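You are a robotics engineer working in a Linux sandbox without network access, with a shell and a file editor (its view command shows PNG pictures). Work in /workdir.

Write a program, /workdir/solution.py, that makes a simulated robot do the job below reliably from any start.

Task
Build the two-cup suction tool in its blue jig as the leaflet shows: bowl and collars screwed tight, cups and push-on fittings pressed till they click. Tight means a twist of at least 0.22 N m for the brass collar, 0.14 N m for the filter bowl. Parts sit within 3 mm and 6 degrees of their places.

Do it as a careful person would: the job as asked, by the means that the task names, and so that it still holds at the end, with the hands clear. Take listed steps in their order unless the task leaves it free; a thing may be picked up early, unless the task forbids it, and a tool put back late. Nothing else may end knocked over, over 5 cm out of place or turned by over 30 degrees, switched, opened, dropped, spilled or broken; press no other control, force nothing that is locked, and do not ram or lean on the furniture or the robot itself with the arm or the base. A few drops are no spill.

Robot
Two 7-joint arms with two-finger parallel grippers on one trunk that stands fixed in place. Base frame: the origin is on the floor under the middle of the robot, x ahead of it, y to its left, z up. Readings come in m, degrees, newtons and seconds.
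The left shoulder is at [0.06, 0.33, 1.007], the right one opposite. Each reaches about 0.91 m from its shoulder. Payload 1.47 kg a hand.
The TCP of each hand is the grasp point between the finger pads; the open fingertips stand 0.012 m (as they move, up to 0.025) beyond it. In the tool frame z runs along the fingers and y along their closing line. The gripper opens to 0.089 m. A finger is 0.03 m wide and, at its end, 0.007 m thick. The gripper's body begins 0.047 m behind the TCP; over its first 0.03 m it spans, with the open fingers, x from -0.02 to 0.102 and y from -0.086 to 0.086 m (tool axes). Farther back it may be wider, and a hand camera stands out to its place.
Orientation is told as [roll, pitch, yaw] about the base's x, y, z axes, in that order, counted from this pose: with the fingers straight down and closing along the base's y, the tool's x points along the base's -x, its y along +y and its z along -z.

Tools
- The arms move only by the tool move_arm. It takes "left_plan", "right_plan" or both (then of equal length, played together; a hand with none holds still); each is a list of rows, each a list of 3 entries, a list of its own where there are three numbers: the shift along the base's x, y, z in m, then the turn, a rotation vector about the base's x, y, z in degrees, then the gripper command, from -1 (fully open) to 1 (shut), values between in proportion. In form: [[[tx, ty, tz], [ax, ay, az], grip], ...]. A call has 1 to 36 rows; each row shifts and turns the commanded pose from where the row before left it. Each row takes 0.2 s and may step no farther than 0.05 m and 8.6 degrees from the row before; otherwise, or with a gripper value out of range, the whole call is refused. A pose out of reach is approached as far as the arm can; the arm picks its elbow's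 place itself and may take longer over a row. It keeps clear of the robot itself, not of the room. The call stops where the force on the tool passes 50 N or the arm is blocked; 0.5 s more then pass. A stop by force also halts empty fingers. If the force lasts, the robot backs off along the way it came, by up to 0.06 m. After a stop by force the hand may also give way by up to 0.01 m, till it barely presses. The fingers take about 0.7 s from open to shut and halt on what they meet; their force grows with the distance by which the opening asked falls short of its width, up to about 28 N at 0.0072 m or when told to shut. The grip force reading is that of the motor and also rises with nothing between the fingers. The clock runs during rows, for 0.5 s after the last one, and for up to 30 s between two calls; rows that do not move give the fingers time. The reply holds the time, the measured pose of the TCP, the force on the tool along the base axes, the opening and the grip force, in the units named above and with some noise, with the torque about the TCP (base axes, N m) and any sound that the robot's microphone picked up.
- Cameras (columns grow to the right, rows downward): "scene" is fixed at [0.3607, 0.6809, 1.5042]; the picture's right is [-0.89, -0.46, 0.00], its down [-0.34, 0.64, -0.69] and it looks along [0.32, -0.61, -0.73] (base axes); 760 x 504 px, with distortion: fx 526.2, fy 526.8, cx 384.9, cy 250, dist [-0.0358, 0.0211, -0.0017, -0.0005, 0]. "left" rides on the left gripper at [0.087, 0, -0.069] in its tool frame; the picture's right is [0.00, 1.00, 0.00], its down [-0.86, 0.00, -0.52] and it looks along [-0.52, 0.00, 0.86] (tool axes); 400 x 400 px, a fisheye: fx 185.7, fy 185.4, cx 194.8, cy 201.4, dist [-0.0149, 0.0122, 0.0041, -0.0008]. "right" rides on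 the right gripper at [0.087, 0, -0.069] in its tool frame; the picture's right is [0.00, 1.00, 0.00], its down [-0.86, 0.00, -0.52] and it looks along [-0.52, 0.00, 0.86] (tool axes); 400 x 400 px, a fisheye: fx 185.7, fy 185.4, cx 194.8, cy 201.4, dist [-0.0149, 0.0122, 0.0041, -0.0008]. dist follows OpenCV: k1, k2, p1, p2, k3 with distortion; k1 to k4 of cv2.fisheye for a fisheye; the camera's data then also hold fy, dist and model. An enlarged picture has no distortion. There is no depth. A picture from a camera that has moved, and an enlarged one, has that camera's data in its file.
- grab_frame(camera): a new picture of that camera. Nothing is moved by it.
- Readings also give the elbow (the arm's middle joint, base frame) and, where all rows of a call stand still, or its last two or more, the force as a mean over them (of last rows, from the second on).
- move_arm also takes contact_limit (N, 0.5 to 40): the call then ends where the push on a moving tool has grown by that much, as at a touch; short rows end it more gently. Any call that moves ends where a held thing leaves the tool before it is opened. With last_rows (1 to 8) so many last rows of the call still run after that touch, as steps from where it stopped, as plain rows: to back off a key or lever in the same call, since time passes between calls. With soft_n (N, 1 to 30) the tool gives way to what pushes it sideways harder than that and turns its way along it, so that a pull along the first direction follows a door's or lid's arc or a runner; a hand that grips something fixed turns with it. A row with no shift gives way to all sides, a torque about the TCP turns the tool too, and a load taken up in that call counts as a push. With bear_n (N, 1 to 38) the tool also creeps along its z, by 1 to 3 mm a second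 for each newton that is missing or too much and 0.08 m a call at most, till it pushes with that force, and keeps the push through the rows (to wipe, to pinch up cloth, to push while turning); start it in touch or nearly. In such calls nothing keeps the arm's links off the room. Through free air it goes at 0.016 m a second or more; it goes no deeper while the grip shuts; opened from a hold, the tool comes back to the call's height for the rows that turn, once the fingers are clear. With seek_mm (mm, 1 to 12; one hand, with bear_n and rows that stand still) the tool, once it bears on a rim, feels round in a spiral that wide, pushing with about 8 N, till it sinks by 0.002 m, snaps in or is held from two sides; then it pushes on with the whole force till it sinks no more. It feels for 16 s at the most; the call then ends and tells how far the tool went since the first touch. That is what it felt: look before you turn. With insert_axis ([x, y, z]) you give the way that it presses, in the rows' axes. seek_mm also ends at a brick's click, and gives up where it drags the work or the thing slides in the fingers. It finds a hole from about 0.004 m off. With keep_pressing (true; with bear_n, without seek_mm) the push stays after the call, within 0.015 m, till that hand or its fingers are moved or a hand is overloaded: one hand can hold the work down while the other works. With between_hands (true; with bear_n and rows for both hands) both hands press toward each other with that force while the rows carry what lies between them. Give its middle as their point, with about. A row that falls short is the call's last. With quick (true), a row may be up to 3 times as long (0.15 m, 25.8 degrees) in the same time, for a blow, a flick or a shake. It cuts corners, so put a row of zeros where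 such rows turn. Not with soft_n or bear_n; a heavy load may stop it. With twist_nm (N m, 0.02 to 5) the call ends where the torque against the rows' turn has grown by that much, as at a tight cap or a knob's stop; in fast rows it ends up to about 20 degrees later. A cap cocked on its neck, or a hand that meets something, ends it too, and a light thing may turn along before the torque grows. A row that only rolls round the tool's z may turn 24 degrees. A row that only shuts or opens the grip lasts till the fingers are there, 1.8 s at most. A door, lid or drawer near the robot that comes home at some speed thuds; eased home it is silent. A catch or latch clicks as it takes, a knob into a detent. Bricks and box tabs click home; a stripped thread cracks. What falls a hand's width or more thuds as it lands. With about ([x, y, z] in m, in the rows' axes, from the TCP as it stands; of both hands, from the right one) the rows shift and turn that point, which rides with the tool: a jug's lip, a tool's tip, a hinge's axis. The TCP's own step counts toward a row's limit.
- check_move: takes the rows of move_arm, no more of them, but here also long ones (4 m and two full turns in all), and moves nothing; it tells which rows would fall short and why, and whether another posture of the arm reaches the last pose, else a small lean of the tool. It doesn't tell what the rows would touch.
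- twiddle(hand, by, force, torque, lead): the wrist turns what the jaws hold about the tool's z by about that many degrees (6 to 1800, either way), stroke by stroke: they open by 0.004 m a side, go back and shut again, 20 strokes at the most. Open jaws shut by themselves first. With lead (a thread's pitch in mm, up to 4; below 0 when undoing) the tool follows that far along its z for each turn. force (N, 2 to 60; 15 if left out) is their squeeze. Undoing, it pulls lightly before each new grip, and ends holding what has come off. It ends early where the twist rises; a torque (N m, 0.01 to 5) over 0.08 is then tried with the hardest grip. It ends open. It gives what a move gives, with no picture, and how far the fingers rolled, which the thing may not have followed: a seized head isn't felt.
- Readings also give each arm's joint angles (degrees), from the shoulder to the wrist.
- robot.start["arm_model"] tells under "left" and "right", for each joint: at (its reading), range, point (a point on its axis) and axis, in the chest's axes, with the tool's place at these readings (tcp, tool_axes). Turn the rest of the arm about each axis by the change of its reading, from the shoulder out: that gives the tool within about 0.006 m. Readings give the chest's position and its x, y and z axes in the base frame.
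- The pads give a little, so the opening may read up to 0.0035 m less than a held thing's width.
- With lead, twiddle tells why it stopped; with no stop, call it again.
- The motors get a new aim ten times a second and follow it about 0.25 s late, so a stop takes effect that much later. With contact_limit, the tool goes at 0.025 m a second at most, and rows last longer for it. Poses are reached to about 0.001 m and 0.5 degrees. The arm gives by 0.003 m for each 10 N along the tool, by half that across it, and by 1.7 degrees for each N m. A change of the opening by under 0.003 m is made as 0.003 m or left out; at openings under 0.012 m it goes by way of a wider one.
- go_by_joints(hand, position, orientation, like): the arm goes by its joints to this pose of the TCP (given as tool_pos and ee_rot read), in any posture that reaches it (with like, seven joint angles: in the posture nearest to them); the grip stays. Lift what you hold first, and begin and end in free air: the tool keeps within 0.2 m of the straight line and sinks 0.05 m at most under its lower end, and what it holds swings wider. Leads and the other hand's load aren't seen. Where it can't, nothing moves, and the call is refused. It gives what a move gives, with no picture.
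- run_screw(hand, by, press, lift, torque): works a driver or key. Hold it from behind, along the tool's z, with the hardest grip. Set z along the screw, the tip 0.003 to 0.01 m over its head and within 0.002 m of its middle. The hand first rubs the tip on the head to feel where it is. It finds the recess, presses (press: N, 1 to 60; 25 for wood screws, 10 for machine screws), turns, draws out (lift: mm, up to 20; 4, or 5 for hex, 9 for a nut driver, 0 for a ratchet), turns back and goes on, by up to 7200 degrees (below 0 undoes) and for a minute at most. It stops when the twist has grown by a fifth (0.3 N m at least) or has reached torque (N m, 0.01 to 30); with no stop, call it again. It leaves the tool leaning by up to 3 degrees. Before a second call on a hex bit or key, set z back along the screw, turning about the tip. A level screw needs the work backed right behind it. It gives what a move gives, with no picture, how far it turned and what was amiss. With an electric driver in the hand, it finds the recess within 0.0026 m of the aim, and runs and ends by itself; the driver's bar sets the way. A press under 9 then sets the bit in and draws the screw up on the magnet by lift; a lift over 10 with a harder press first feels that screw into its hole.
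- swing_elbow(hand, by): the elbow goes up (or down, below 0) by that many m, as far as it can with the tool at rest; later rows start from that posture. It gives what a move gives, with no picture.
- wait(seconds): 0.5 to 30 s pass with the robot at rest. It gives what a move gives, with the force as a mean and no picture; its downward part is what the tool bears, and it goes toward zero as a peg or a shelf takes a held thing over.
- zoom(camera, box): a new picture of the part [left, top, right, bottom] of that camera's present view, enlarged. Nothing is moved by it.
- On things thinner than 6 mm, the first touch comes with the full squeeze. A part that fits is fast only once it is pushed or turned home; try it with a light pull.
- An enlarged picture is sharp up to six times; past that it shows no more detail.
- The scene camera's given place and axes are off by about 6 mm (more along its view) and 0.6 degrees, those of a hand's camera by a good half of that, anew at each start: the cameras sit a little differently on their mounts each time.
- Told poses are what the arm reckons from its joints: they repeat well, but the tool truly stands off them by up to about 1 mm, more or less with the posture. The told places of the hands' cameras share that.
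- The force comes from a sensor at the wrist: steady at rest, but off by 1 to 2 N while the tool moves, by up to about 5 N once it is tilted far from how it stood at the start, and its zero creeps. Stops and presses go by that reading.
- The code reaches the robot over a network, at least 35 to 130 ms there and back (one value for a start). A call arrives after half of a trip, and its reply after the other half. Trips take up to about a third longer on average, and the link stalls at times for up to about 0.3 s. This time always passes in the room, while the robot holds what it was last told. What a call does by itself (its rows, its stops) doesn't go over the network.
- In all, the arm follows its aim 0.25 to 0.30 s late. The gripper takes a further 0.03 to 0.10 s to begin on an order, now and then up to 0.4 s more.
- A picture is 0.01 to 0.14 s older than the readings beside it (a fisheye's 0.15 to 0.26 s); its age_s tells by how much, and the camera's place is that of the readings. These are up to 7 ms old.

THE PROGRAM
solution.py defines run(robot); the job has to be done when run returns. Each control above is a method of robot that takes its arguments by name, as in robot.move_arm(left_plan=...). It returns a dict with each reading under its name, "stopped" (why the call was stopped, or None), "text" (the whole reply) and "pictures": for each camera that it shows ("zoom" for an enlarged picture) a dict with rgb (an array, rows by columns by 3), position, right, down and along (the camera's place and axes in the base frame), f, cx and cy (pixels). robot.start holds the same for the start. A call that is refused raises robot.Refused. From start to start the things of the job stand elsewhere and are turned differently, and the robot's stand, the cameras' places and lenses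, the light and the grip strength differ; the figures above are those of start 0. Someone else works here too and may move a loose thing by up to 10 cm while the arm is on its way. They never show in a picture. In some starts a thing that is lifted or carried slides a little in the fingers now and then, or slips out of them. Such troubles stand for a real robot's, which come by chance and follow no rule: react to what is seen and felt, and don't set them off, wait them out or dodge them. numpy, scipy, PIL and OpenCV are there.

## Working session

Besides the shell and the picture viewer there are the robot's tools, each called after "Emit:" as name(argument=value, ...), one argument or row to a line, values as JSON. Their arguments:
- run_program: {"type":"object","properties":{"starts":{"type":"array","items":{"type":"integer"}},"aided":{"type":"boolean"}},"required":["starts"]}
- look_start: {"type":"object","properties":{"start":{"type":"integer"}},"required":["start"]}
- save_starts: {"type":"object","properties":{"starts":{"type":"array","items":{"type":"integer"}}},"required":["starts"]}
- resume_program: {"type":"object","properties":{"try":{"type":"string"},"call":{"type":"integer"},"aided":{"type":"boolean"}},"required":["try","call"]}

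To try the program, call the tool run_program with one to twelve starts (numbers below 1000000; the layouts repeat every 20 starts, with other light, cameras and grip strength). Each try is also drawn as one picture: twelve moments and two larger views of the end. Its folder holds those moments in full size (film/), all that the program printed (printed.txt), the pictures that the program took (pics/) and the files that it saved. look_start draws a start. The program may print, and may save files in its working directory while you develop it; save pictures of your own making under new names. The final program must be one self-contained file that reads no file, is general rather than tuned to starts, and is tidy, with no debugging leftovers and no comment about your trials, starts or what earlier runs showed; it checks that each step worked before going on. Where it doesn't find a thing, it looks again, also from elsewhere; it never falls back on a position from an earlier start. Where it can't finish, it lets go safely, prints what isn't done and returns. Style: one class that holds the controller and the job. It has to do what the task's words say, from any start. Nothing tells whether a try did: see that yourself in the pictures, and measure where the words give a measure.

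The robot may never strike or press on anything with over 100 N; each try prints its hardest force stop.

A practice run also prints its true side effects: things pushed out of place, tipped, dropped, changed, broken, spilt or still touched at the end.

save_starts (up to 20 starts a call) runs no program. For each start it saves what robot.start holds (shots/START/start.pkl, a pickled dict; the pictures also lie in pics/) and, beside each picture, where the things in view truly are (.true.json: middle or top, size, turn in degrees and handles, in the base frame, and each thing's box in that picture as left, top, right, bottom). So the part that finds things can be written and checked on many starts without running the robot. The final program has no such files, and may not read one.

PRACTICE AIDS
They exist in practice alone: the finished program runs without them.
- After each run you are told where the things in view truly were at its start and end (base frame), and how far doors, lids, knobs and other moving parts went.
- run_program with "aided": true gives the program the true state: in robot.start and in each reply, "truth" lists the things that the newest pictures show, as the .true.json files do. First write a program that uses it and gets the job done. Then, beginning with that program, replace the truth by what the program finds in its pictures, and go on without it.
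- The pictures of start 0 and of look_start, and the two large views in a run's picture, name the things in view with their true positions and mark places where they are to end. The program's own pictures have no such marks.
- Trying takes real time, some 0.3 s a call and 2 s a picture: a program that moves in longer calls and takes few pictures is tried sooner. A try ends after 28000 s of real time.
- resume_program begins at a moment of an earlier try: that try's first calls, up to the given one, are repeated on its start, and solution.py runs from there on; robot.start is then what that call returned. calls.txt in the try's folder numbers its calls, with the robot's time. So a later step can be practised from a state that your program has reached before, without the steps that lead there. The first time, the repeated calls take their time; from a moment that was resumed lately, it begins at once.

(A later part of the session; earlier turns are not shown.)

```bash
cd /workdir/runs; cut -c1-170 017_start0/notes.txt | head -120; echo; grep -n -v turn 017_start9/notes.txt | cut -c1-170 | head -30; grep turn 017_start9/notes.txt | cut -c1-150 | head -40
```

```text
25 41 MISFIND 9 sleeve bellows cup [ 23.712 -32.626   0.   ] 0.758 0.354
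66 100 advance filter 15
66 100 move left filter [  0.704   0.413   0.775 165.      0.   ] [  0.68    0.149   0.85  135.      0.   ] 0.189
80 125 load filter [ 0.131 -0.173 -0.029  0.    -0.262  0.   ] 0.718
80 125 bar 645 [0.198 1.857 0.015 0.    0.    0.   ] 0.955
88 133 STOP stopped in row 2 (left hand): the force on the tool changed by as much as was asked; the commanded pose now lies on the row's line, as far along as th
89 135 sink False 11.926 [ 0.4  0.2 -0.5]
94 140 sink True 0.126 [-0.8  0.   2.4]
97 144 advance filter 14
97 144 advance bowl 14
97 144 move left bowl [  0.572  -0.129   0.77  211.372  45.   ] [  0.495  -0.081   0.776 220.    -45.   ] 1.849
108 162 load bowl [-0.394  0.235 -0.648  0.     0.146  0.   ] 0.854
111 165 STOP stopped in row 8 (left hand): the force on the tool changed by as much as was asked; the commanded pose now lies on the row's line, as far along as th
113 170 advance bowl 14
113 170 move left bowl [  0.487  -0.089   0.789 264.871   0.   ] [  0.68    0.151   0.862 270.     -0.   ] 0.028
124 186 load bowl [-0.259  0.649 -0.486  0.     0.157  0.   ] 0.86
124 186 bar 359 [ 0.381  0.7   -0.026  0.     0.     0.   ] 0.83
134 199 sink True 0.087 [-0.1  0.3  2.7]
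137 202 advance bowl 13
141 208 bar 777 [-0.525 -0.333  0.09   0.     0.     0.   ] 0.898
148 220 turn 136.399 0.03 [-3.166 -1.186  2.801] None 
154 234 turn 272.399 -0.03 [ 0.976 -0.488  0.099] None 
160 247 turn 408.199 -0.03 [ 0.122  0.087 -0.101] None 
166 261 turn 543.899 0.0 [ 1.372 -0.489  2.9  ] None 
172 275 turn 679.7 0.0 [1.814 0.212 0.399] None 
178 288 turn 815.6 0.02 [ 0.204 -0.217  0.5  ] None 
184 301 turn 951.4 -0.039 [0.835 0.696 0.301] None 
190 314 turn 1065.0 -0.12 [0.897 0.163 0.1  ] stopped in row 16 (left hand): the torque grew by the amount 
192 317 turn 1067.0 -0.16 [0.007 0.667 0.3  ] stopped in row 2 (left hand): the torque grew by the amount  
194 319 turn 1069.2 -0.18 [0.317 0.47  0.4  ] stopped in row 3 (left hand): the torque grew by the amount  
196 321 turn 1070.6 -0.17 [0.223 0.372 0.3  ] stopped in row 2 (left hand): the torque grew by the amount  
198 323 turn 1071.7 -0.15 [0.029 0.373 0.3  ] stopped in row 2 (left hand): the torque grew by the amount  
200 325 turn 1073.1 -0.18 [0.135 0.575 0.   ] stopped in row 2 (left hand): the torque grew by the amount  
202 327 turn 1074.5 -0.2 [0.042 0.577 0.   ] stopped in row 2 (left hand): the torque grew by the amount  
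204 329 turn 1075.4 -0.23 [0.247 0.477 0.3  ] stopped in row 2 (left hand): the torque grew by the amount  
206 331 turn 1076.8 -0.21 [0.653 0.279 0.2  ] stopped in row 2 (left hand): the torque grew by the amount  
208 333 turn 1078.2 -0.2 [0.66 0.98 0.4 ] stopped in row 2 (left hand): the torque grew by the amount  
210 335 turn 1079.1 -0.21 [0.165 0.68  0.1  ] stopped in row 2 (left hand): the torque grew by the amount  
212 337 turn 1080.4 -0.2 [0.571 1.181 0.201] stopped in row 2 (left hand): the torque grew by the amount  
214 339 turn 1082.2 -0.21 [0.079 0.982 0.3  ] stopped in row 2 (left hand): the torque grew by the amount  
216 341 turn 1083.4 -0.14 [1.285 1.582 0.6  ] stopped in row 2 (left hand): the torque grew by the amount  
218 343 turn 1084.1 -0.14 [-0.312 -0.118  0.1  ] stopped in row 2 (left hand): the torque grew by the amount  
220 346 turn 1084.6 -0.119 [1.191 0.582 0.   ] stopped in row 1 (left hand): the torque grew by the amount  
222 348 turn 1085.1 -0.1 [-0.207  0.383  0.1  ] stopped in row 1 (left hand): the torque grew by the amount  
224 350 turn 1085.9 -0.24 [0.197 0.883 0.3  ] stopped in row 1 (left hand): the torque grew by the amount  
226 352 turn 1086.7 -0.19 [-0.099  0.583  0.5  ] stopped in row 1 (left hand): the torque grew by the amount  
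228 354 turn 1087.7 -0.2 [0.606 0.483 0.5  ] stopped in row 1 (left hand): the torque grew by the amount  
234 364 turn 1088.9 -0.04 [-0.105 -0.694 -0.002] stopped in row 2 (left hand): the torque grew by the amount  
236 366 turn 1090.0 -0.251 [-0.911  0.214  0.298] stopped in row 2 (left hand): the torque grew by the amount  
238 368 turn 1090.9 -0.198 [ 1.085 -0.979  0.097] stopped in row 2 (left hand): the torque grew by the amount  
240 370 turn 1091.901 -0.24 [ 0.18  -0.472  0.199] stopped in row 2 (left hand): the torque grew by the amount  
242 372 turn 1093.3 -0.2 [-0.127 -0.662  0.098] stopped in row 2 (left hand): the torque grew by the amount  
244 374 turn 1094.2 -0.19 [-0.231 -0.055  0.298] stopped in row 2 (left hand): the torque grew by the amount  
246 376 turn 1095.9 -0.23 [0.062 0.458 0.297] stopped in row 2 (left hand): the torque grew by the amount  
248 378 turn 1097.2 -0.23 [-0.243  0.468  0.298] stopped in row 2 (left hand): the torque grew by the amount  
250 380 turn 1098.1 -0.211 [-0.747  0.475  0.097] stopped in row 2 (left hand): the torque grew by the amount  
252 382 turn 1099.4 -0.231 [-0.952  0.285  0.098] stopped in row 2 (left hand): the torque grew by the amount  
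254 384 turn 1100.401 -0.211 [-1.256  0.393  0.298] stopped in row 2 (left hand): the torque grew by the amount  
256 386 turn 1101.301 -0.229 [ 0.241 -0.1    0.099] stopped in row 2 (left hand): the torque grew by the amount  
258 388 turn 1102.601 -0.16 [ 0.137 -0.689  0.099] stopped in row 2 (left hand): the torque grew by the amount  
260 390 turn 1103.801 -0.19 [ 0.033 -0.079  0.101] stopped in row 2 (left hand): the torque grew by the amount  
262 392 turn 1105.201 -0.22 [-0.171 -0.468  0.198] stopped in row 2 (left hand): the torque grew by the amount  
264 394 turn 1106.301 -0.21 [-0.574  0.041  0.099] stopped in row 2 (left hand): the torque grew by the amount  
266 396 turn 1107.701 -0.14 [ 0.022 -0.047  0.198] stopped in row 2 (left hand): the torque grew by the amount  
268 398 turn 1109.101 -0.24 [0.119 0.164 0.299] stopped in row 2 (left hand): the torque grew by the amount  
270 401 turn 1110.501 -0.23 [-0.485  0.676  0.399] stopped in row 2 (left hand): the torque grew by the amount  
272 403 turn 1111.501 -0.19 [-0.287 -0.015  0.199] stopped in row 2 (left hand): the torque grew by the amount  
274 405 turn 1112.701 -0.17 [-0.289 -0.105  0.399] stopped in row 2 (left hand): the torque grew by the amount  
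276 407 turn 1113.401 -0.24 [-0.19  -0.199  0.299] stopped in row 2 (left hand): the torque grew by the amount  
278 409 turn 1114.301 -0.209 [ 0.408 -0.391  0.299] stopped in row 2 (left hand): the torque grew by the amount  
280 411 turn 1115.3 -0.231 [-0.694 -0.283  0.298] stopped in row 2 (left hand): the torque grew by the amount  
282 413 turn 1116.4 -0.26 [-0.295  0.027  0.198] stopped in row 2 (left hand): the torque grew by the amount  
284 415 turn 1117.6 -0.181 [-0.997  0.237  0.297] stopped in row 2 (left hand): the torque grew by the amount  
286 417 turn 1119.0 -0.23 [0.002 0.249 0.197] stopped in row 2 (left hand): the torque grew by the amount  
288 419 turn 1120.501 -0.231 [-0.699  0.962  0.499] stopped in row 2 (left hand): the torque grew by the amount  
290 421 turn 1122.1 -0.26 [-0.2    0.176  0.098] stopped in row 2 (left hand): the torque grew by the amount  
292 423 turn 1123.1 -0.251 [-1.     0.385  0.398] stopped in row 2 (left hand): the torque grew by the amount  
294 425 turn 1124.5 -0.19 [-0.3   -0.503  0.198] stopped in row 2 (left hand): the torque grew by the amount  
296 427 turn 1125.701 -0.15 [-0.3    1.108  0.599] stopped in row 2 (left hand): the torque grew by the amount  
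298 430 turn 1126.601 -0.191 [-0.8    0.315  0.099] stopped in row 2 (left hand): the torque grew by the amount  
300 432 turn 1127.9 -0.21 [-0.3    0.527  0.298] stopped in row 2 (left hand): the torque grew by the amount  
302 434 turn 1129.2 -0.201 [-1.399  1.838  0.5  ] stopped in row 2 (left hand): the torque grew by the amount  
304 436 turn 1129.601 -0.18 [-0.198 -0.858  0.099] stopped in row 2 (left hand): the torque grew by the amount  
306 438 turn 1129.801 -0.12 [-1.598  2.143  0.599] stopped in row 2 (left hand): the torque grew by the amount  
308 440 turn 1130.201 -0.13 [ 0.002 -1.253  0.199] stopped in row 2 (left hand): the torque grew by the amount  
310 442 turn 1130.501 -0.13 [-2.198  1.649  0.6  ] stopped in row 2 (left hand): the torque grew by the amount  
312 444 turn 1131.301 -0.2 [-0.897  0.056 -0.001] stopped in row 2 (left hand): the torque grew by the amount  
314 446 turn 1132.601 -0.26 [-0.896  1.368  0.399] stopped in row 2 (left hand): the torque grew by the amount  
316 448 turn 1133.401 -0.22 [-0.495  0.274  0.099] stopped in row 2 (left hand): the torque grew by the amount  
318 450 turn 1134.801 -0.239 [-1.393  1.387  0.299] stopped in row 2 (left hand): the torque grew by the amount  
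320 452 turn 1135.701 -0.21 [-0.391  0.494  0.099] stopped in row 2 (left hand): the torque grew by the amount  
322 454 turn 1137.3 -0.199 [-0.989  1.808  0.298] stopped in row 2 (left hand): the torque grew by the amount  
324 456 turn 1138.2 -0.08 [-0.887 -0.484  0.198] stopped in row 2 (left hand): the torque grew by the amount  
326 458 turn 1139.1 -0.239 [-0.385  1.123  0.197] stopped in row 2 (left hand): the torque grew by the amount  
328 460 turn 1140.5 -0.249 [-0.982  1.835  0.396] stopped in row 2 (left hand): the torque grew by the amount  
330 462 turn 1141.9 -0.249 [-1.079  1.047 -0.004] stopped in row 2 (left hand): the torque grew by the amount  
332 464 turn 1142.8 -0.22 [-0.376  0.654  0.497] stopped in row 2 (left hand): the torque grew by the amount  
334 466 turn 1144.1 -0.229 [-1.173  1.765  0.496] stopped in row 2 (left hand): the torque grew by the amount  
336 468 turn 1145.3 -0.22 [-1.069  0.475  0.396] stopped in row 2 (left hand): the torque grew by the amount  
338 470 turn 1146.599 -0.169 [-0.765  0.985  0.395] stopped in row 2 (left hand): the torque grew by the amount  
340 472 turn 1148.0 -0.25 [ 0.54  -0.003  0.398] stopped in row 2 (left hand): the torque grew by the amount  
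342 475 turn 1149.301 -0.238 [-0.556  1.907  0.598] stopped in row 2 (left hand): the torque grew by the amount  
344 477 turn 1150.8 -0.209 [0.25  1.419 0.7  ] stopped in row 2 (left hand): the torque grew by the amount  
346 479 turn 1151.7 -0.249 [0.754 1.026 0.4  ] stopped in row 2 (left hand): the torque grew by the amount  
348 481 turn 1153.0 -0.199 [-0.241  1.036  0.7  ] stopped in row 2 (left hand): the torque grew by the amount  
350 483 turn 1153.9 -0.199 [-0.037  1.143  0.3  ] stopped in row 2 (left hand): the torque grew by the amount  
352 485 turn 1155.2 -0.247 [0.468 2.153 0.4  ] stopped in row 2 (left hand): the torque grew by the amount  
354 487 turn 1156.3 -0.249 [0.473 0.761 0.3  ] stopped in row 2 (left hand): the torque grew by the amount  
356 489 turn 1157.6 -0.207 [0.179 1.871 0.6  ] stopped in row 2 (left hand): the torque grew by the amount  
358 491 turn 1158.5 -0.149 [0.784 0.777 0.199] stopped in row 2 (left hand): the torque grew by the amount  
360 493 turn 1159.3 -0.187 [-0.512  1.483  0.4  ] stopped in row 2 (left hand): the torque grew by the amount  
362 495 turn 1160.4 -0.139 [0.193 0.491 0.4  ] stopped in row 2 (left hand): the torque grew by the amount  
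364 497 turn 1160.8 -0.178 [-0.605  1.093  0.601] stopped in row 2 (left hand): the torque grew by the amount  
366 499 turn 1161.5 -0.107 [-0.901  1.098  0.2  ] stopped in row 2 (left hand): the torque grew by the amount  
368 501 turn 1162.3 -0.196 [0.603 2.104 0.7  ] stopped in row 2 (left hand): the torque grew by the amount  
370 503 turn 1163.4 -0.24 [1.109 0.711 0.4  ] stopped in row 2 (left hand): the torque grew by the amount  
372 505 turn 1165.0 -0.217 [0.818 2.022 0.8  ] stopped in row 2 (left hand): the torque grew by the amount  
374 508 turn 1166.0 -0.141 [ 0.623 -0.271  0.5  ] stopped in row 2 (left hand): the torque grew by the amount  
376 510 turn 1166.7 -0.179 [0.828 0.933 0.501] stopped in row 2 (left hand): the torque grew by the amount  
378 512 turn 1167.5 -0.2 [0.932 0.538 0.201] stopped in row 2 (left hand): the torque grew by the amount  

1:56 81 MISFIND 21 silencer bronze silencer [5.995 0.569 0.   ] 0.833 0.405
2:65 93 advance filter 15
3:65 93 move left filter [  0.562   0.221   0.775 240.      0.   ] [  0.682   0.101   0.85  240.      0.   ] 0.236
4:79 116 load filter [-0.913 -0.7    0.016  0.     0.803  0.   ] 0.471
5:79 116 bar 567 [-2.084 -0.648 -0.041  0.     0.     0.   ] 0.958
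6:89 127 sink True -0.1 [-0.099 -0.2    2.7  ]
7:92 130 advance filter 14
8:92 130 advance bowl 14
9:92 130 move right bowl [  0.56    0.315   0.77  251.456  45.   ] [  0.484  -0.037   0.776 280.    -45.   ] 2.012
10:105 154 load bowl [-1.711  0.558 -0.425  0.     0.562  0.   ] 0.664
11:108 157 STOP stopped in row 9 (right hand): the force on the tool changed by as much as was asked; the commanded pose now lies on the row's line, as far along as t
12:110 162 advance bowl 14
13:110 162 move left bowl [  0.486  -0.049   0.789 264.971   0.   ] [  0.68    0.101   0.861 270.     -0.   ] 0.175
14:124 186 load bowl [ 0.352 -0.669  0.309  0.    -0.104  0.   ] 0.823
15:124 186 bar 350 [ 0.473 -0.098 -0.152  0.     0.     0.   ] 0.951
16:134 197 sink True -0.606 [-0.799  0.501  2.2  ]
17:137 201 advance bowl 13
18:141 206 bar 772 [ 0.117 -0.297 -0.092  0.     0.     0.   ] 0.905
600:1353 1454 STOP stopped in row 3 (left hand): the held thing left the tool; the commanded pose is now the measured one
604:1363 1470 Traceback (most recent call last):
605:  File "solution.py", line 1686, in run
606:    try: b.build()
607:         ~~~~~~~^^
608:  File "solution.py", line 1632, in build
609:    self.advance(sites)
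610:    ~~~~~~~~~~~~^^^^^^^
611:  File "solution.py", line 1680, in advance
613:           ~~~~~~~~~~~~~~~^^^^^^^
614:  File "solution.py", line 1601, in advance
615:    self.screw(site)
148 218 turn 135.7 -0.03 [-0.159 -0.26  -0.001] None 
154 231 turn 271.7 0.01 [ 0.007 -0.456  2.498] None 
160 243 turn 407.6 -0.03 [-0.741  0.643  0.   ] None 
166 256 turn 543.6 -0.04 [-1.205  1.219 -0.001] None 
172 269 turn 679.3 -0.03 [ 0.341 -0.342  0.1  ] None 
178 282 turn 815.0 -0.03 [-0.041 -0.157  0.301] None 
184 294 turn 951.099 -0.04 [-0.005 -0.382  0.199] None 
190 306 turn 1067.599 -0.17 [ 0.389 -0.244 -0.2  ] stopped in row 16 (left hand): the torque grew by the amount 
192 308 turn 1068.799 -0.19 [ 0.488 -0.146 -0.3  ] stopped in row 2 (left hand): the torque grew by the amount  
194 310 turn 1070.699 -0.11 [ 0.286 -0.149  0.1  ] stopped in row 2 (left hand): the torque grew by the amount  
196 312 turn 1072.499 -0.22 [ 0.285  0.048 -0.1  ] stopped in row 2 (left hand): the torque grew by the amount  
198 314 turn 1074.499 -0.21 [ 0.683  0.246 -0.   ] stopped in row 3 (left hand): the torque grew by the amount  
200 316 turn 1075.899 -0.25 [ 0.282 -0.057  0.2  ] stopped in row 2 (left hand): the torque grew by the amount  
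202 318 turn 1076.999 -0.24 [ 0.381  0.042 -0.1  ] stopped in row 2 (left hand): the torque grew by the amount  
204 320 turn 1078.599 -0.19 [ 0.079 -0.76  -0.1  ] stopped in row 2 (left hand): the torque grew by the amount  
206 322 turn 1079.799 -0.07 [ 0.578  0.038 -0.2  ] stopped in row 2 (left hand): the torque grew by the amount  
208 324 turn 1080.599 -0.14 [ 0.377 -0.063  0.1  ] stopped in row 2 (left hand): the torque grew by the amount  
210 326 turn 1081.799 -0.17 [ 1.176 -0.365 -0.1  ] stopped in row 2 (left hand): the torque grew by the amount  
212 328 turn 1082.699 -0.13 [ 0.375 -0.066  0.   ] stopped in row 2 (left hand): the torque grew by the amount  
214 330 turn 1083.799 -0.171 [ 0.873 -0.367  0.1  ] stopped in row 2 (left hand): the torque grew by the amount  
216 332 turn 1084.599 -0.12 [-0.428 -0.368  0.4  ] stopped in row 1 (left hand): the torque grew by the amount  
218 334 turn 1085.099 -0.121 [ 0.872  0.131 -0.1  ] stopped in row 1 (left hand): the torque grew by the amount  
220 336 turn 1086.199 -0.16 [-0.629  0.029 -0.1  ] stopped in row 1 (left hand): the torque grew by the amount  
222 338 turn 1087.199 -0.14 [ 0.27   0.227 -0.1  ] stopped in row 1 (left hand): the torque grew by the amount  
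224 340 turn 1087.899 -0.12 [-0.132  0.026 -0.1  ] stopped in row 1 (left hand): the torque grew by the amount  
230 349 turn 1088.999 -0.25 [-0.195  0.499 -0.101] stopped in row 2 (left hand): the torque grew by the amount  
232 351 turn 1090.498 -0.24 [ 0.209  0.4   -0.   ] stopped in row 2 (left hand): the torque grew by the amount  
234 353 turn 1091.998 -0.17 [-0.085  0.299 -0.2  ] stopped in row 2 (left hand): the torque grew by the amount  
236 355 turn 1093.299 -0.17 [-0.68   0.599  0.3  ] stopped in row 2 (left hand): the torque grew by the amount  
238 357 turn 1094.398 -0.16 [-0.077  0.598  0.199] stopped in row 2 (left hand): the torque grew by the amount  
240 359 turn 1095.598 -0.07 [-0.273 -0.103  0.299] stopped in row 2 (left hand): the torque grew by the amount  
242 361 turn 1096.399 -0.129 [-0.27   1.897  0.2  ] stopped in row 2 (left hand): the torque grew by the amount  
244 363 turn 1097.899 -0.16 [ 0.436  0.496 -0.   ] stopped in row 2 (left hand): the torque grew by the amount  
246 365 turn 1098.499 -0.17 [0.538 0.196 0.2  ] stopped in row 2 (left hand): the torque grew by the amount  
248 367 turn 1099.699 -0.15 [0.142 0.095 0.1  ] stopped in row 2 (left hand): the torque grew by the amount  
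250 369 turn 1099.999 -0.08 [-0.557  0.495  0.5  ] stopped in row 2 (left hand): the torque grew by the amount  
252 371 turn 1100.599 -0.22 [-1.255  0.794  0.3  ] stopped in row 2 (left hand): the torque grew by the amount  
254 372 turn 1101.398 -0.17 [ 0.747 -0.106 -0.001] stopped in row 2 (left hand): the torque grew by the amount  
256 374 turn 1102.699 -0.17 [-1.448  1.393  0.3  ] stopped in row 2 (left hand): the torque grew by the amount  
258 376 turn 1104.099 -0.12 [-0.343 -0.009  0.099] stopped in row 2 (left hand): the torque grew by the amount  
```

```bash
cd /workdir; ls; ls dev dev/src runs; wc -l dev/src/*; cat dev/mk.sh; cat dev/src/p0_head.py dev/src/p0b_kinds.py
```

```text
dev
pics
runs
shots
solution.py
start0
dev:
a1.py
a2.py
a3.py
a4.py
a5.py
a6.py
a7.py
a8.py
base.py
build.py
cal.pkl
cols.pkl
e1.py
e10.py
e2.py
e3.py
e4.py
e5.py
e6.py
e7.py
e8.py
e9.py
kin.py
leaf.pkl
leaflet.png
logs.py
m.png
m2.png
maps.py
mk.sh
mont.py
o0.txt
scenes0.png
scenes1.png
src
t1.py
t10.py
t11.py
t2.py
t3.py
t4.py
t5.py
t6.py
t7.py
t8.py
t9.py
util.py
vt.py

dev/src:
p0_head.py
p0b_kinds.py
p1_motion.py
p2_vision.py
p3_look.py
p4_find.py
p5_parts.py
p6_plan.py
p7_act.py
p8_job.py
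x_collect.py
x_log.py
x_run.py

runs:
002_start0
003_start2
004_start0
005_start0
006_start0
007_start0
008_start0
009_start0
010_start0
011_start0
012_start0
013_start1
013_start12
013_start2
014_start0
014_start2
015_start2
016_start0
016_start1
016_start12
016_start15
016_start17
016_start3
016_start4
016_start6
016_start8
016_start9
017_start0
017_start3
017_start9
  226 dev/src/p0_head.py
  182 dev/src/p0b_kinds.py
  286 dev/src/p1_motion.py
  102 dev/src/p2_vision.py
   50 dev/src/p3_look.py
   85 dev/src/p4_find.py
  145 dev/src/p5_parts.py
  191 dev/src/p6_plan.py
  264 dev/src/p7_act.py
  103 dev/src/p8_job.py
   17 dev/src/x_collect.py
   48 dev/src/x_log.py
    7 dev/src/x_run.py
 1706 total
cd /workdir/dev; python3 build.py ../solution.py p0_head.py p0b_kinds.py p1_motion.py p2_vision.py p3_look.py p4_find.py p5_parts.py p6_plan.py p7_act.py p8_job.py x_log.py ${1:-x_run.py} && python3 -c "import ast;ast.parse(open('/workdir/solution.py').read())" && wc -l ../solution.py
"""Builds the two-cup suction tool in its jig, step by step as the leaflet shows.

A pose is (x, y, z, yaw, tilt): the TCP, the heading of the hand and its lean about the closing
line, in m and degrees. A body is a part, the jig or the leaflet: a kind, a position and axes.
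"""
from copy import copy
from functools import lru_cache
from itertools import combinations, product
from types import SimpleNamespace as Record

import cv2
import numpy as np
from scipy.optimize import least_squares
from scipy.spatial.transform import Rotation

MM = 0.001
UP = np.array([0.0, 0.0, 1.0])
HANDS = ("left", "right")
OPEN = 0.089
CAMERA_AT = np.array([0.087, 0.0, -0.069])
CAMERA_AXES = np.array([[0, 1, 0], [-0.8555, 0, -0.5178], [-0.5178, 0, 0.8555]]).T
UPRIGHT_ARM = [0, 0, 0, 90, 0, 70, 0]
CORNERS = np.array(list(product((-1.0, 1.0), repeat=3)))
RINGS = np.array([[np.cos(a), np.sin(a), z] for a in np.arange(24) * np.pi / 12 for z in (-1, 1)])


def turn(vector):
    """The matrix of a rotation vector in degrees."""
    return Rotation.from_rotvec(vector, degrees=True).as_matrix()


def attitude(poses):
    """The tool's axes at one pose or many."""
    yaw, tilt = np.radians(poses[..., 3]), np.radians(poses[..., 4])
    cy, sy, ct, st = np.cos(yaw), np.sin(yaw), np.cos(tilt), np.sin(tilt)
    rows = [[-cy * ct, -sy, -cy * st], [-sy * ct, cy, -sy * st], [st, 0 * st, -ct]]
    return np.moveaxis(np.array(rows), (0, 1), (-2, -1))


def heading(vector):
    return np.degrees(np.arctan2(vector[..., 1], vector[..., 0]))


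def unit(vectors):
    return vectors / (np.linalg.norm(vectors, axis=-1, keepdims=True) + 1e-12)


def wrap(angle):
    return (angle + 180) % 360 - 180


def raised(pose, height):
    return pose + np.array([0, 0, height, 0, 0])


def between(start, goal, pace=0.04, swing=7.5):
    """Evenly spaced poses after start, up to goal."""
    step = goal - start
    count = int(np.ceil(max(np.linalg.norm(step[:3]) / pace, np.hypot(*step[3:]) / swing, 1)))
    return start + np.arange(1, count + 1)[:, None] / count * step


def box(xs, ys, zs, paint=None, axes=np.eye(3), origin=(0, 0, 0)):
    """A solid from its extents in mm."""
    low, high = np.sort(np.array([xs, ys, zs], float)).T * MM
    return Record(centre=np.array(origin) * MM + axes @ (low + high) / 2, axes=axes,
                  half=(high - low) / 2, round=False, paint=paint)


def drum(radius, zs, paint=None, x=0, y=0):
    """An upright cylinder, in mm."""
    solid = box((x - radius, x + radius), (y - radius, y + radius), zs, paint)
    solid.round = True
    return solid


def placed(solids, position, axes, margin=0.0):
    """The solids of a body, moved to its place and grown by a margin."""
    return [Record(centre=position + axes @ s.centre, axes=axes @ s.axes, half=s.half + margin,
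                   round=s.round, paint=s.paint) for s in solids]


def distance(points, solid):
    """Signed distances of points from a solid."""
    local = (points - solid.centre) @ solid.axes
    if solid.round:
        over = np.stack([np.hypot(local[:, 0], local[:, 1]) - solid.half[0],
                         np.abs(local[:, 2]) - solid.half[2]], 1)
    else:
        over = np.abs(local) - solid.half
    return np.linalg.norm(np.maximum(over, 0), axis=1) + np.minimum(over.max(1), 0)


def skin(solid, spacing):
    """Points on the surface of a solid, its edges included."""
    counts = np.ceil(2 * solid.half / spacing).astype(int) + 1
    grid = np.stack(np.meshgrid(*(np.linspace(-1, 1, n) for n in counts)), -1).reshape(-1, 3)
    grid = grid[np.abs(grid).max(1) > 0.999]
    if solid.round:
        flat = grid[:, :2]
        flat *= (np.abs(flat).max(1) / np.maximum(np.hypot(*flat.T), 1e-9))[:, None]
    return solid.centre + (grid * solid.half) @ solid.axes.T


def fingertip(width):
    """How far the fingertips stand beyond the TCP at an opening."""
    return np.sqrt(0.055 ** 2 - (width / 2 - 0.009) ** 2) - 0.030


def hand_solids(width):
    """Fingers, links, body and camera of a hand, in the tool's axes."""
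    half, tip = width / 2 / MM, fingertip(width) / MM
    knuckle = np.array([54 + 0.74 * half, np.interp(half, (0, 27, 45), (-41, -55, -72))])
    solids = [box((-27, 27), (-52, 52), (-82, -47)), box((-35, 35), (-52, 52), (-135, -82)),
              box((-58, -33), (-15, 15), (-120, -83)),
              box((-14, 14), (-14, 14), (-27, 0), axes=turn([0, -31, 0]), origin=(84, 0, -73)),
              box((-60, 0), (-6, 6), (-6, 6), axes=turn([0, -33, 0]), origin=(82, 0, -90))]
    for side in (-1, 1):
        solids.append(box((-15.5, 15.5), side * np.array([half, half + 7]), (tip - 11, tip)))
        solids.append(box((-15.5, 15.5), side * np.array([half, half + 14]), (tip - 40, tip - 11)))
        solids.append(box((-15, 15), side * np.array([half, half + 18]), (-50, tip - 40)))
        for start in (np.array([half + 18, tip - 45]), np.array([50, knuckle[1] - 22])):
            span = (knuckle - start) * (side, 1)
            axes = turn([np.degrees(np.arctan2(span[1], span[0])), 0, 0])
            inward = side * (-10 if span[1] < 0 else 10)
            solids.append(box((-8, 8), (0, np.hypot(*span)), (0, inward), axes=axes,
                              origin=(0, side * start[0], start[1])))
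    return solids


@lru_cache(maxsize=None)
def hand_points(millimetres):
    """Points on the outside of a hand at an opening."""
    return np.vstack([skin(solid, 0.007 if solid.centre[2] > -0.09 else 0.014)
                      for solid in hand_solids(millimetres * MM)])


def hidden(points, eye, solids):
    """Which points lie behind or inside any of the solids, seen from the eye."""
    result = np.zeros(len(points), bool)
    for solid in solids:
        half = solid.half - 0.3 * MM
        if half.min() <= 0:
            continue
        start, ray = (eye - solid.centre) @ solid.axes, (points - eye) @ solid.axes + 1e-12
        ends = np.sort([(-half - start) / ray, (half - start) / ray], 0)
        enter, leave = ends[0].max(1), ends[1].min(1)
        if solid.round:
            a, b = (ray[:, :2] ** 2).sum(1), ray[:, :2] @ start[:2]
            square = b ** 2 - a * (start[:2] @ start[:2] - half[0] ** 2)
            root = np.sqrt(np.maximum(square, 0))
            enter, leave = np.maximum(enter, (-b - root) / a), np.minimum(leave, (-b + root) / a)
        result |= (enter < leave) & (enter < 1) & (leave > 0)
    return result


def contours(solid, eye, spacing):
    """Points on the edges and the outline of a solid, and the edges' directions there."""
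    half, points, ways, lines = solid.half, [], [], []
    if solid.round:
        angles = np.linspace(0, 2 * np.pi, max(12, int(2 * np.pi * half[0] / spacing)), endpoint=False)
        ring = np.stack([np.cos(angles), np.sin(angles), 0 * angles], 1)
        for level in {-half[2], half[2]}:
            points.append(ring * half[0] + level * UP)
            ways.append(np.cross(UP, ring))
        local = (eye - solid.centre) @ solid.axes
        spread = np.arccos(min(half[0] / np.hypot(*local[:2]), 1))
        for angle in np.arctan2(local[1], local[0]) + np.array([-spread, spread]):
            lines.append((half[0] * np.array([np.cos(angle), np.sin(angle), 0]), 2))
    else:
        lines = [(np.roll([0, a, b], axis) * half, axis) for axis in range(3) for a in (-1, 1) for b in (-1, 1)]
    for middle, axis in lines:
        count = int(2 * half[axis] / spacing)
        way = np.tile(np.eye(3)[axis], (count, 1))
        points.append(middle + way * ((np.arange(count)[:, None] + 0.5) / max(count, 1) * 2 - 1) * half[axis])
        ways.append(way)
    return solid.centre + np.vstack(points) @ solid.axes.T, np.vstack(ways) @ solid.axes.T


def pixels(view, points):
    local = (points - view.position) @ view.axes
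    return view.f * local[..., :2] / np.maximum(local[..., 2:], 0.01) + view.middle


def sample(image, places):
    """The image's values at pixel places of any shape."""
    flat = places.reshape(-1, 2).astype(np.float32)
    padded = np.vstack([flat, np.zeros((512 - len(flat) % 512, 2), np.float32)]).reshape(-1, 512, 2)
    values = cv2.remap(image, padded, None, cv2.INTER_LINEAR, borderMode=cv2.BORDER_REPLICATE)
    return values.reshape(-1, *image.shape[2:])[:len(flat)].reshape(*places.shape[:-1], *image.shape[2:])


def moved(points, change, pivot, axes=np.eye(3)):
    """Points after a shift (mm) and a turn (degrees) about a pivot, both told in the given axes."""
    return (points - pivot) @ turn(axes @ change[3:6]).T + pivot + axes @ change[:3] * MM


def shifted(body, change, pivot, axes=np.eye(3)):
    """A body after the same kind of change."""
    return Record(kind=body.kind, position=moved(body.position, change, pivot, axes),
                  axes=turn(axes @ change[3:6]) @ body.axes)


def grid(half, step, dimensions):
    return np.array(list(product(np.arange(-half, half + step / 2, step), repeat=dimensions)))


def on_level(view, places, level):
    """The points at a height that pixel places show."""
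    rays = np.concatenate([(places - view.middle) / view.f, np.ones_like(places[..., :1])], -1) @ view.axes.T
    return view.position + rays * ((level - view.position[2]) / np.minimum(rays[..., 2:], -1e-3))


def silhouette(view, solid):
    """The corners, in pixels, of the convex outline of a solid."""
    corners = (RINGS if solid.round else CORNERS) * solid.half @ solid.axes.T + solid.centre
    return cv2.convexHull(pixels(view, corners).astype(np.float32))[:, 0]


def cover(view, solids):
    """A mask of the pixels that solids take up."""
    mask = np.zeros(view.image.shape[:2], np.uint8)
    for solid in solids:
        if ((solid.centre - view.position) @ view.axes[:, 2]) > 0:
            cv2.fillConvexPoly(mask, np.round(16 * silhouette(view, solid)).astype(np.int32), 1, shift=4)
    return mask > 0


def stack(paint, radius, low, high, below=0.0, above=0.0, x=0, y=0):
    """A cylinder with chamfers at its lower and upper ends, in mm."""
    solids, middle = [drum(radius, (low + below, high - above), paint, x, y)], (low + high) / 2
    if below:
        solids.append(drum(radius - below, (low, middle), paint, x, y))
    if above:
        solids.append(drum(radius - above, (middle, high), paint, x, y))
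    return solids


def bore(radius, *levels, x=0):
    """The rims of a hole."""
    return [drum(radius, (level, level), "hole", x) for level in levels]


def part(look, hull, **traits):
    """A kind of part: how it looks, the room that it takes and how it is handled."""
    height = max(solid.centre[2] + solid.half[2] for solid in hull)
    return Record(**{"look": look, "hull": hull, "height": height, "girth": 2 * hull[0].half[:2],
                     "round": hull[0].round, "either_way": False, "mark": look[0].paint, "squeeze": 0.01, **traits})


def tube(paint, radius, height, chamfer, hole, **traits):
    """A kind of part that is the same at both ends."""
    look = stack(paint, radius, 0, height, chamfer, chamfer) + bore(hole, 0, height)
    return part(look, [drum(radius, (0, height))], either_way=True, **traits)


BAR = ([box((-20, 20), (-147, 147), (-9.2, -0.8), "black"), drum(17.9, (0, 1.5), "steel", y=60)]
       + stack("steel", 13.3, 1.5, 9, 0, 0.8, y=60) + stack("steel", 4, 9, 23, 0, 1.2, y=60)
       + stack("brass", 5, 0, 10.5, 0, 1.5)
       + [s for x in (-10, 10) for s in stack("brass", 3, 0, 10.3, 0, 1.2, x, -60)]
       + [s for y in (-125, 125) for s in stack("steel", 5, 0, 78.5, y=y) + stack("steel", 4, 78.5, 91, 0, 1.2, y=y)])
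STAND = [box((-44, 44), (-169, 169), (-66, -60), "steel"), drum(31.5, (-52, -44), "steel"), drum(18, (-44, -10), "black")]
STAND += [box((-26.5, 26.5), (126 * side, 154 * side), (-60, -1), "blue") for side in (-1, 1)]
SCREWS = [drum(4, (-60, -56), x=x, y=y) for x in (-36, 36) for y in (-161, 161)]
KINDS = {
    "jig": Record(look=BAR, hull=BAR + STAND + SCREWS),
    "filter": tube("cream", 9, 30, 0, 4.2),
    "bush": tube("white", 13, 16, 0, 5.2),
    "spring": tube("green", 9.8, 24, 0, 6),
    "sleeve": tube("black", 12, 26, 0, 5.5),
    "collar": tube("brass", 20.3, 12, 0, 5.8),
    "bowl": part([drum(17.2, (0, 12), "dark")] + stack("clear", 17, 12, 44, 0, 3) + bore(15.2, 0), [drum(17.5, (0, 44))]),
    "sensor": part([drum(12, (0, 10), "steel")] + stack("yellow", 12, 10, 36, 0, 2) + bore(5, 0), [drum(12, (0, 36))], mark="yellow"),
    "silencer": part([drum(9, (0, 8.3), "brass")] + stack("orange", 9, 8.3, 28, 0, 3) + bore(4, 0), [drum(9, (0, 28))], mark="orange"),
    "ejector": part([box((-19, 19), (-13, 13), (0, 26), "blue"), drum(4, (26, 35), "brass")],
                    [box((-19, 19), (-13, 13), (0, 26)), drum(4, (26, 35))]),
    "cup": part([drum(27, (7, 8), "red"), drum(22, (0, 23.5), "red"), drum(27, (23, 24), "red"),
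                 drum(18, (16.5, 16.5), "inner"), drum(4, (15.5, 15.5), "inner")] + bore(4, 0), [drum(27, (0, 24))], squeeze=0.006),
}
SHEET = [box((-1, 1), (-210, 210), (0, 297), axes=turn([0, lean, 0]), origin=(x, 0, 0)) for x, lean in ((0, 30), (297, -30))]
KINDS["leaflet"] = Record(hull=SHEET + [box((0, 297), (-210, 210), (0, 1))])
COUNTS = {"filter": 1, "bowl": 1, "sensor": 1, "ejector": 1, "silencer": 1, "bush": 2, "spring": 2, "sleeve": 2, "collar": 2, "cup": 2}


def step(kind, along, entry, rest, seat, tips=None, twist=None):
    """A part's place along the bar, and the heights of its foot: at the pin's tip, let down, and home.

    A push fit is pressed with the fingertips so far apart; a thread is tightened to a twist in N m.
    """
    return Record(kind=kind, along=along * MM, entry=entry * MM, rest=rest * MM, seat=seat * MM,
                  tips=None if tips is None else tips * MM, twist=twist, foot=None, done=False)


def leaflet_steps():
    """The leaflet's steps in their order, each with the places that it fills."""
    steps = [[step("filter", 60, 23, 9, 9)], [step("bowl", 60, 39, 7, 1.5, twist=0.21)],
             [step("sensor", 0, 10.5, 1.2, 0, tips=0)], [step("ejector", -60, 10.3, 1.2, 0, tips=13)],
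             [step("silencer", -60, 35, 27.2, 26, tips=0)]]
    stems = [("bush", 0, 0, {}), ("spring", 16, 16, {}), ("sleeve", 40, 40, {}),
             ("collar", 75.2, 66, {"twist": 0.32}), ("cup", 79.2, 78, {"tips": 44})]
    return steps + [[step(kind, y, 91, rest, seat, **how) for y in (125, -125)] for kind, rest, seat, how in stems]


TILTS = (0, 10, 20, 30, 40, -15, -30)
TIPPING_TILTS = (45, 55, 60, -45, -35, -30)
PECKS = [np.zeros(3)] + [far * turn([0, 0, angle])[0] for far, count in ((0.0018, 6), (0.0036, 9))
                         for angle in np.arange(count) * 360 / count]
STIFFNESS = np.array([6700, 6700, 3300])
PITCH = 0.0015
HOVER = 0.07
PAD = 0.0155
BENCH = 0.64
BAR_TOP = 0.066
HUES = np.array([[1 / 3, 1 / 3, 1 / 3], [1, 0, -1], [-0.5, 1, -0.5]]).T

# Each paint's brightness, red against blue and green against both, as logarithms of its ratio
# to the table's colour: their middles, then their spreads.
PAINTS = {
    "table": ((-0.04, 0.00, 0.00), (0.13, 0.022, 0.013)),
    "black": ((-0.8, 0.00, -0.01), (0.3, 0.03, 0.017)),
    "dark": ((-0.72, -0.02, -0.02), (0.25, 0.035, 0.02)),
    "steel": ((0.15, -0.01, -0.01), (0.4, 0.03, 0.016)),
    "clear": ((0.00, -0.08, 0.02), (0.18, 0.033, 0.015)),
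    "white": ((0.25, 0.055, 0.008), (0.28, 0.025, 0.012)),
    "cream": ((0.00, 0.29, 0.075), (0.35, 0.06, 0.02)),
    "brass": ((0.00, 0.68, 0.16), (0.45, 0.17, 0.04)),
    "orange": ((-0.46, 0.82, 0.06), (0.16, 0.15, 0.035)),
    "yellow": ((-0.18, 1.28, 0.45), (0.22, 0.3, 0.13)),
    "red": ((-0.57, 0.82, -0.36), (0.25, 0.17, 0.08)),
    "green": ((-0.52, -0.18, 0.47), (0.3, 0.09, 0.15)),
    "blue": ((-0.25, -0.70, 0.00), (0.3, 0.17, 0.045)),
}


def middle(body):
    return body.position + body.axes[:, 2] * KINDS[body.kind].height / 2


def solids_of(body, which="hull", margin=0.0):
    return placed(getattr(KINDS[body.kind], which), body.position, body.axes, margin)


def resting(kind, axes, point):
    """A part that rests in a given attitude with its middle above a point."""
    position = point + lift_of(kind, axes[2]) * UP - axes[:, 2] * KINDS[kind].height / 2
    return Record(kind=kind, position=position, axes=axes, weight=0.0)


def postures(kind):
    """The attitudes in which a part can rest on the table, grouped by the face that is down."""
    known = KINDS[kind]
    ends = [np.eye(3)] if known.either_way else [np.eye(3), turn([180, 0, 0])]
    sides = [turn([90, 0, 0])] if known.round else [turn([90, 0, 0]), turn([0, 90, 0])]
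    half, whole = ([turn([0, 0, yaw]) for yaw in range(0, span, 15)] for span in (180, 360))
    return ([[spin @ end for spin in (half[:1] if known.round else half)] for end in ends]
            + [[spin @ side for spin in (half if known.either_way else whole)] for side in sides])


def lift_of(kind, normal):
    """The height of a resting part's middle, when a direction in its own axes points up."""
    known = KINDS[kind]
    return np.abs(normal) @ [*known.girth, known.height] / 2


def upright(body):
    return body.axes[2, 2] > 0.9 or (KINDS[body.kind].either_way and body.axes[2, 2] < -0.9)


def in_hand(body, position, axes):
    """A body in the axes of a tool whose fingers have centred it."""
    held = Record(kind=body.kind, position=(body.position - position) @ axes, axes=axes.T @ body.axes)
    held.position[1] -= middle(held)[1]
    return held


def in_room(held, position, axes):
    return Record(kind=held.kind, position=position + axes @ held.position, axes=axes @ held.axes)


def setting(held, normal, points, yaws):
    """The poses at which a held part rests on points, a direction in its own axes pointing up."""
    up = held.axes @ normal
    poses = np.zeros((len(yaws), 5))
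    poses[:, 3], poses[:, 4] = yaws, np.degrees(np.arctan2(up[0], -up[2]))
    poses[:, :3] = points + lift_of(held.kind, normal) * UP - attitude(poses) @ middle(held)
    return poses


def pinch(body, yaw, tilt, tipping=False):
    """How the hand takes a resting part from a side: to carry it as it is, or to tip it over.

    The pads reach as far over the part as keeps them off its support, before and after.
    """
    block = solids_of(body)[0]
    pose, side = np.array([0, 0, 0, yaw, tilt], float), np.sign(tilt) or 1
    ahead, across, _ = attitude(pose * (1, 1, 1, 1, 0)).T
    standing = block.round and abs(body.axes[2, 2]) > 0.5
    length, width = (2 * (block.half[0] if standing else np.abs(way @ block.axes) @ block.half) for way in (ahead, across))
    height = 2 * np.abs(block.axes[2]) @ block.half
    sine, cosine, tip = abs(np.sin(np.radians(tilt))), np.cos(np.radians(tilt)), fingertip(width)
    if tipping:
        forward, low = length / 2 - max(0.0025, length - 0.036) - PAD * cosine, max(0.0015, height - 0.034)
    else:
        forward = PAD * (cosine - 1 + abs(tilt) / 45)
        low = max(0.002, height - 0.02) if standing or not block.round else 0.002
    pose[:3] = block.centre + side * (forward - tip * sine) * ahead + (low - height / 2 + PAD * sine + tip * cosine) * UP
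    return Record(pose=pose, width=width, tipping=tipping, held=in_hand(body, pose[:3], attitude(pose)),
                  normal=(-side * ahead if tipping else UP) @ body.axes)
```

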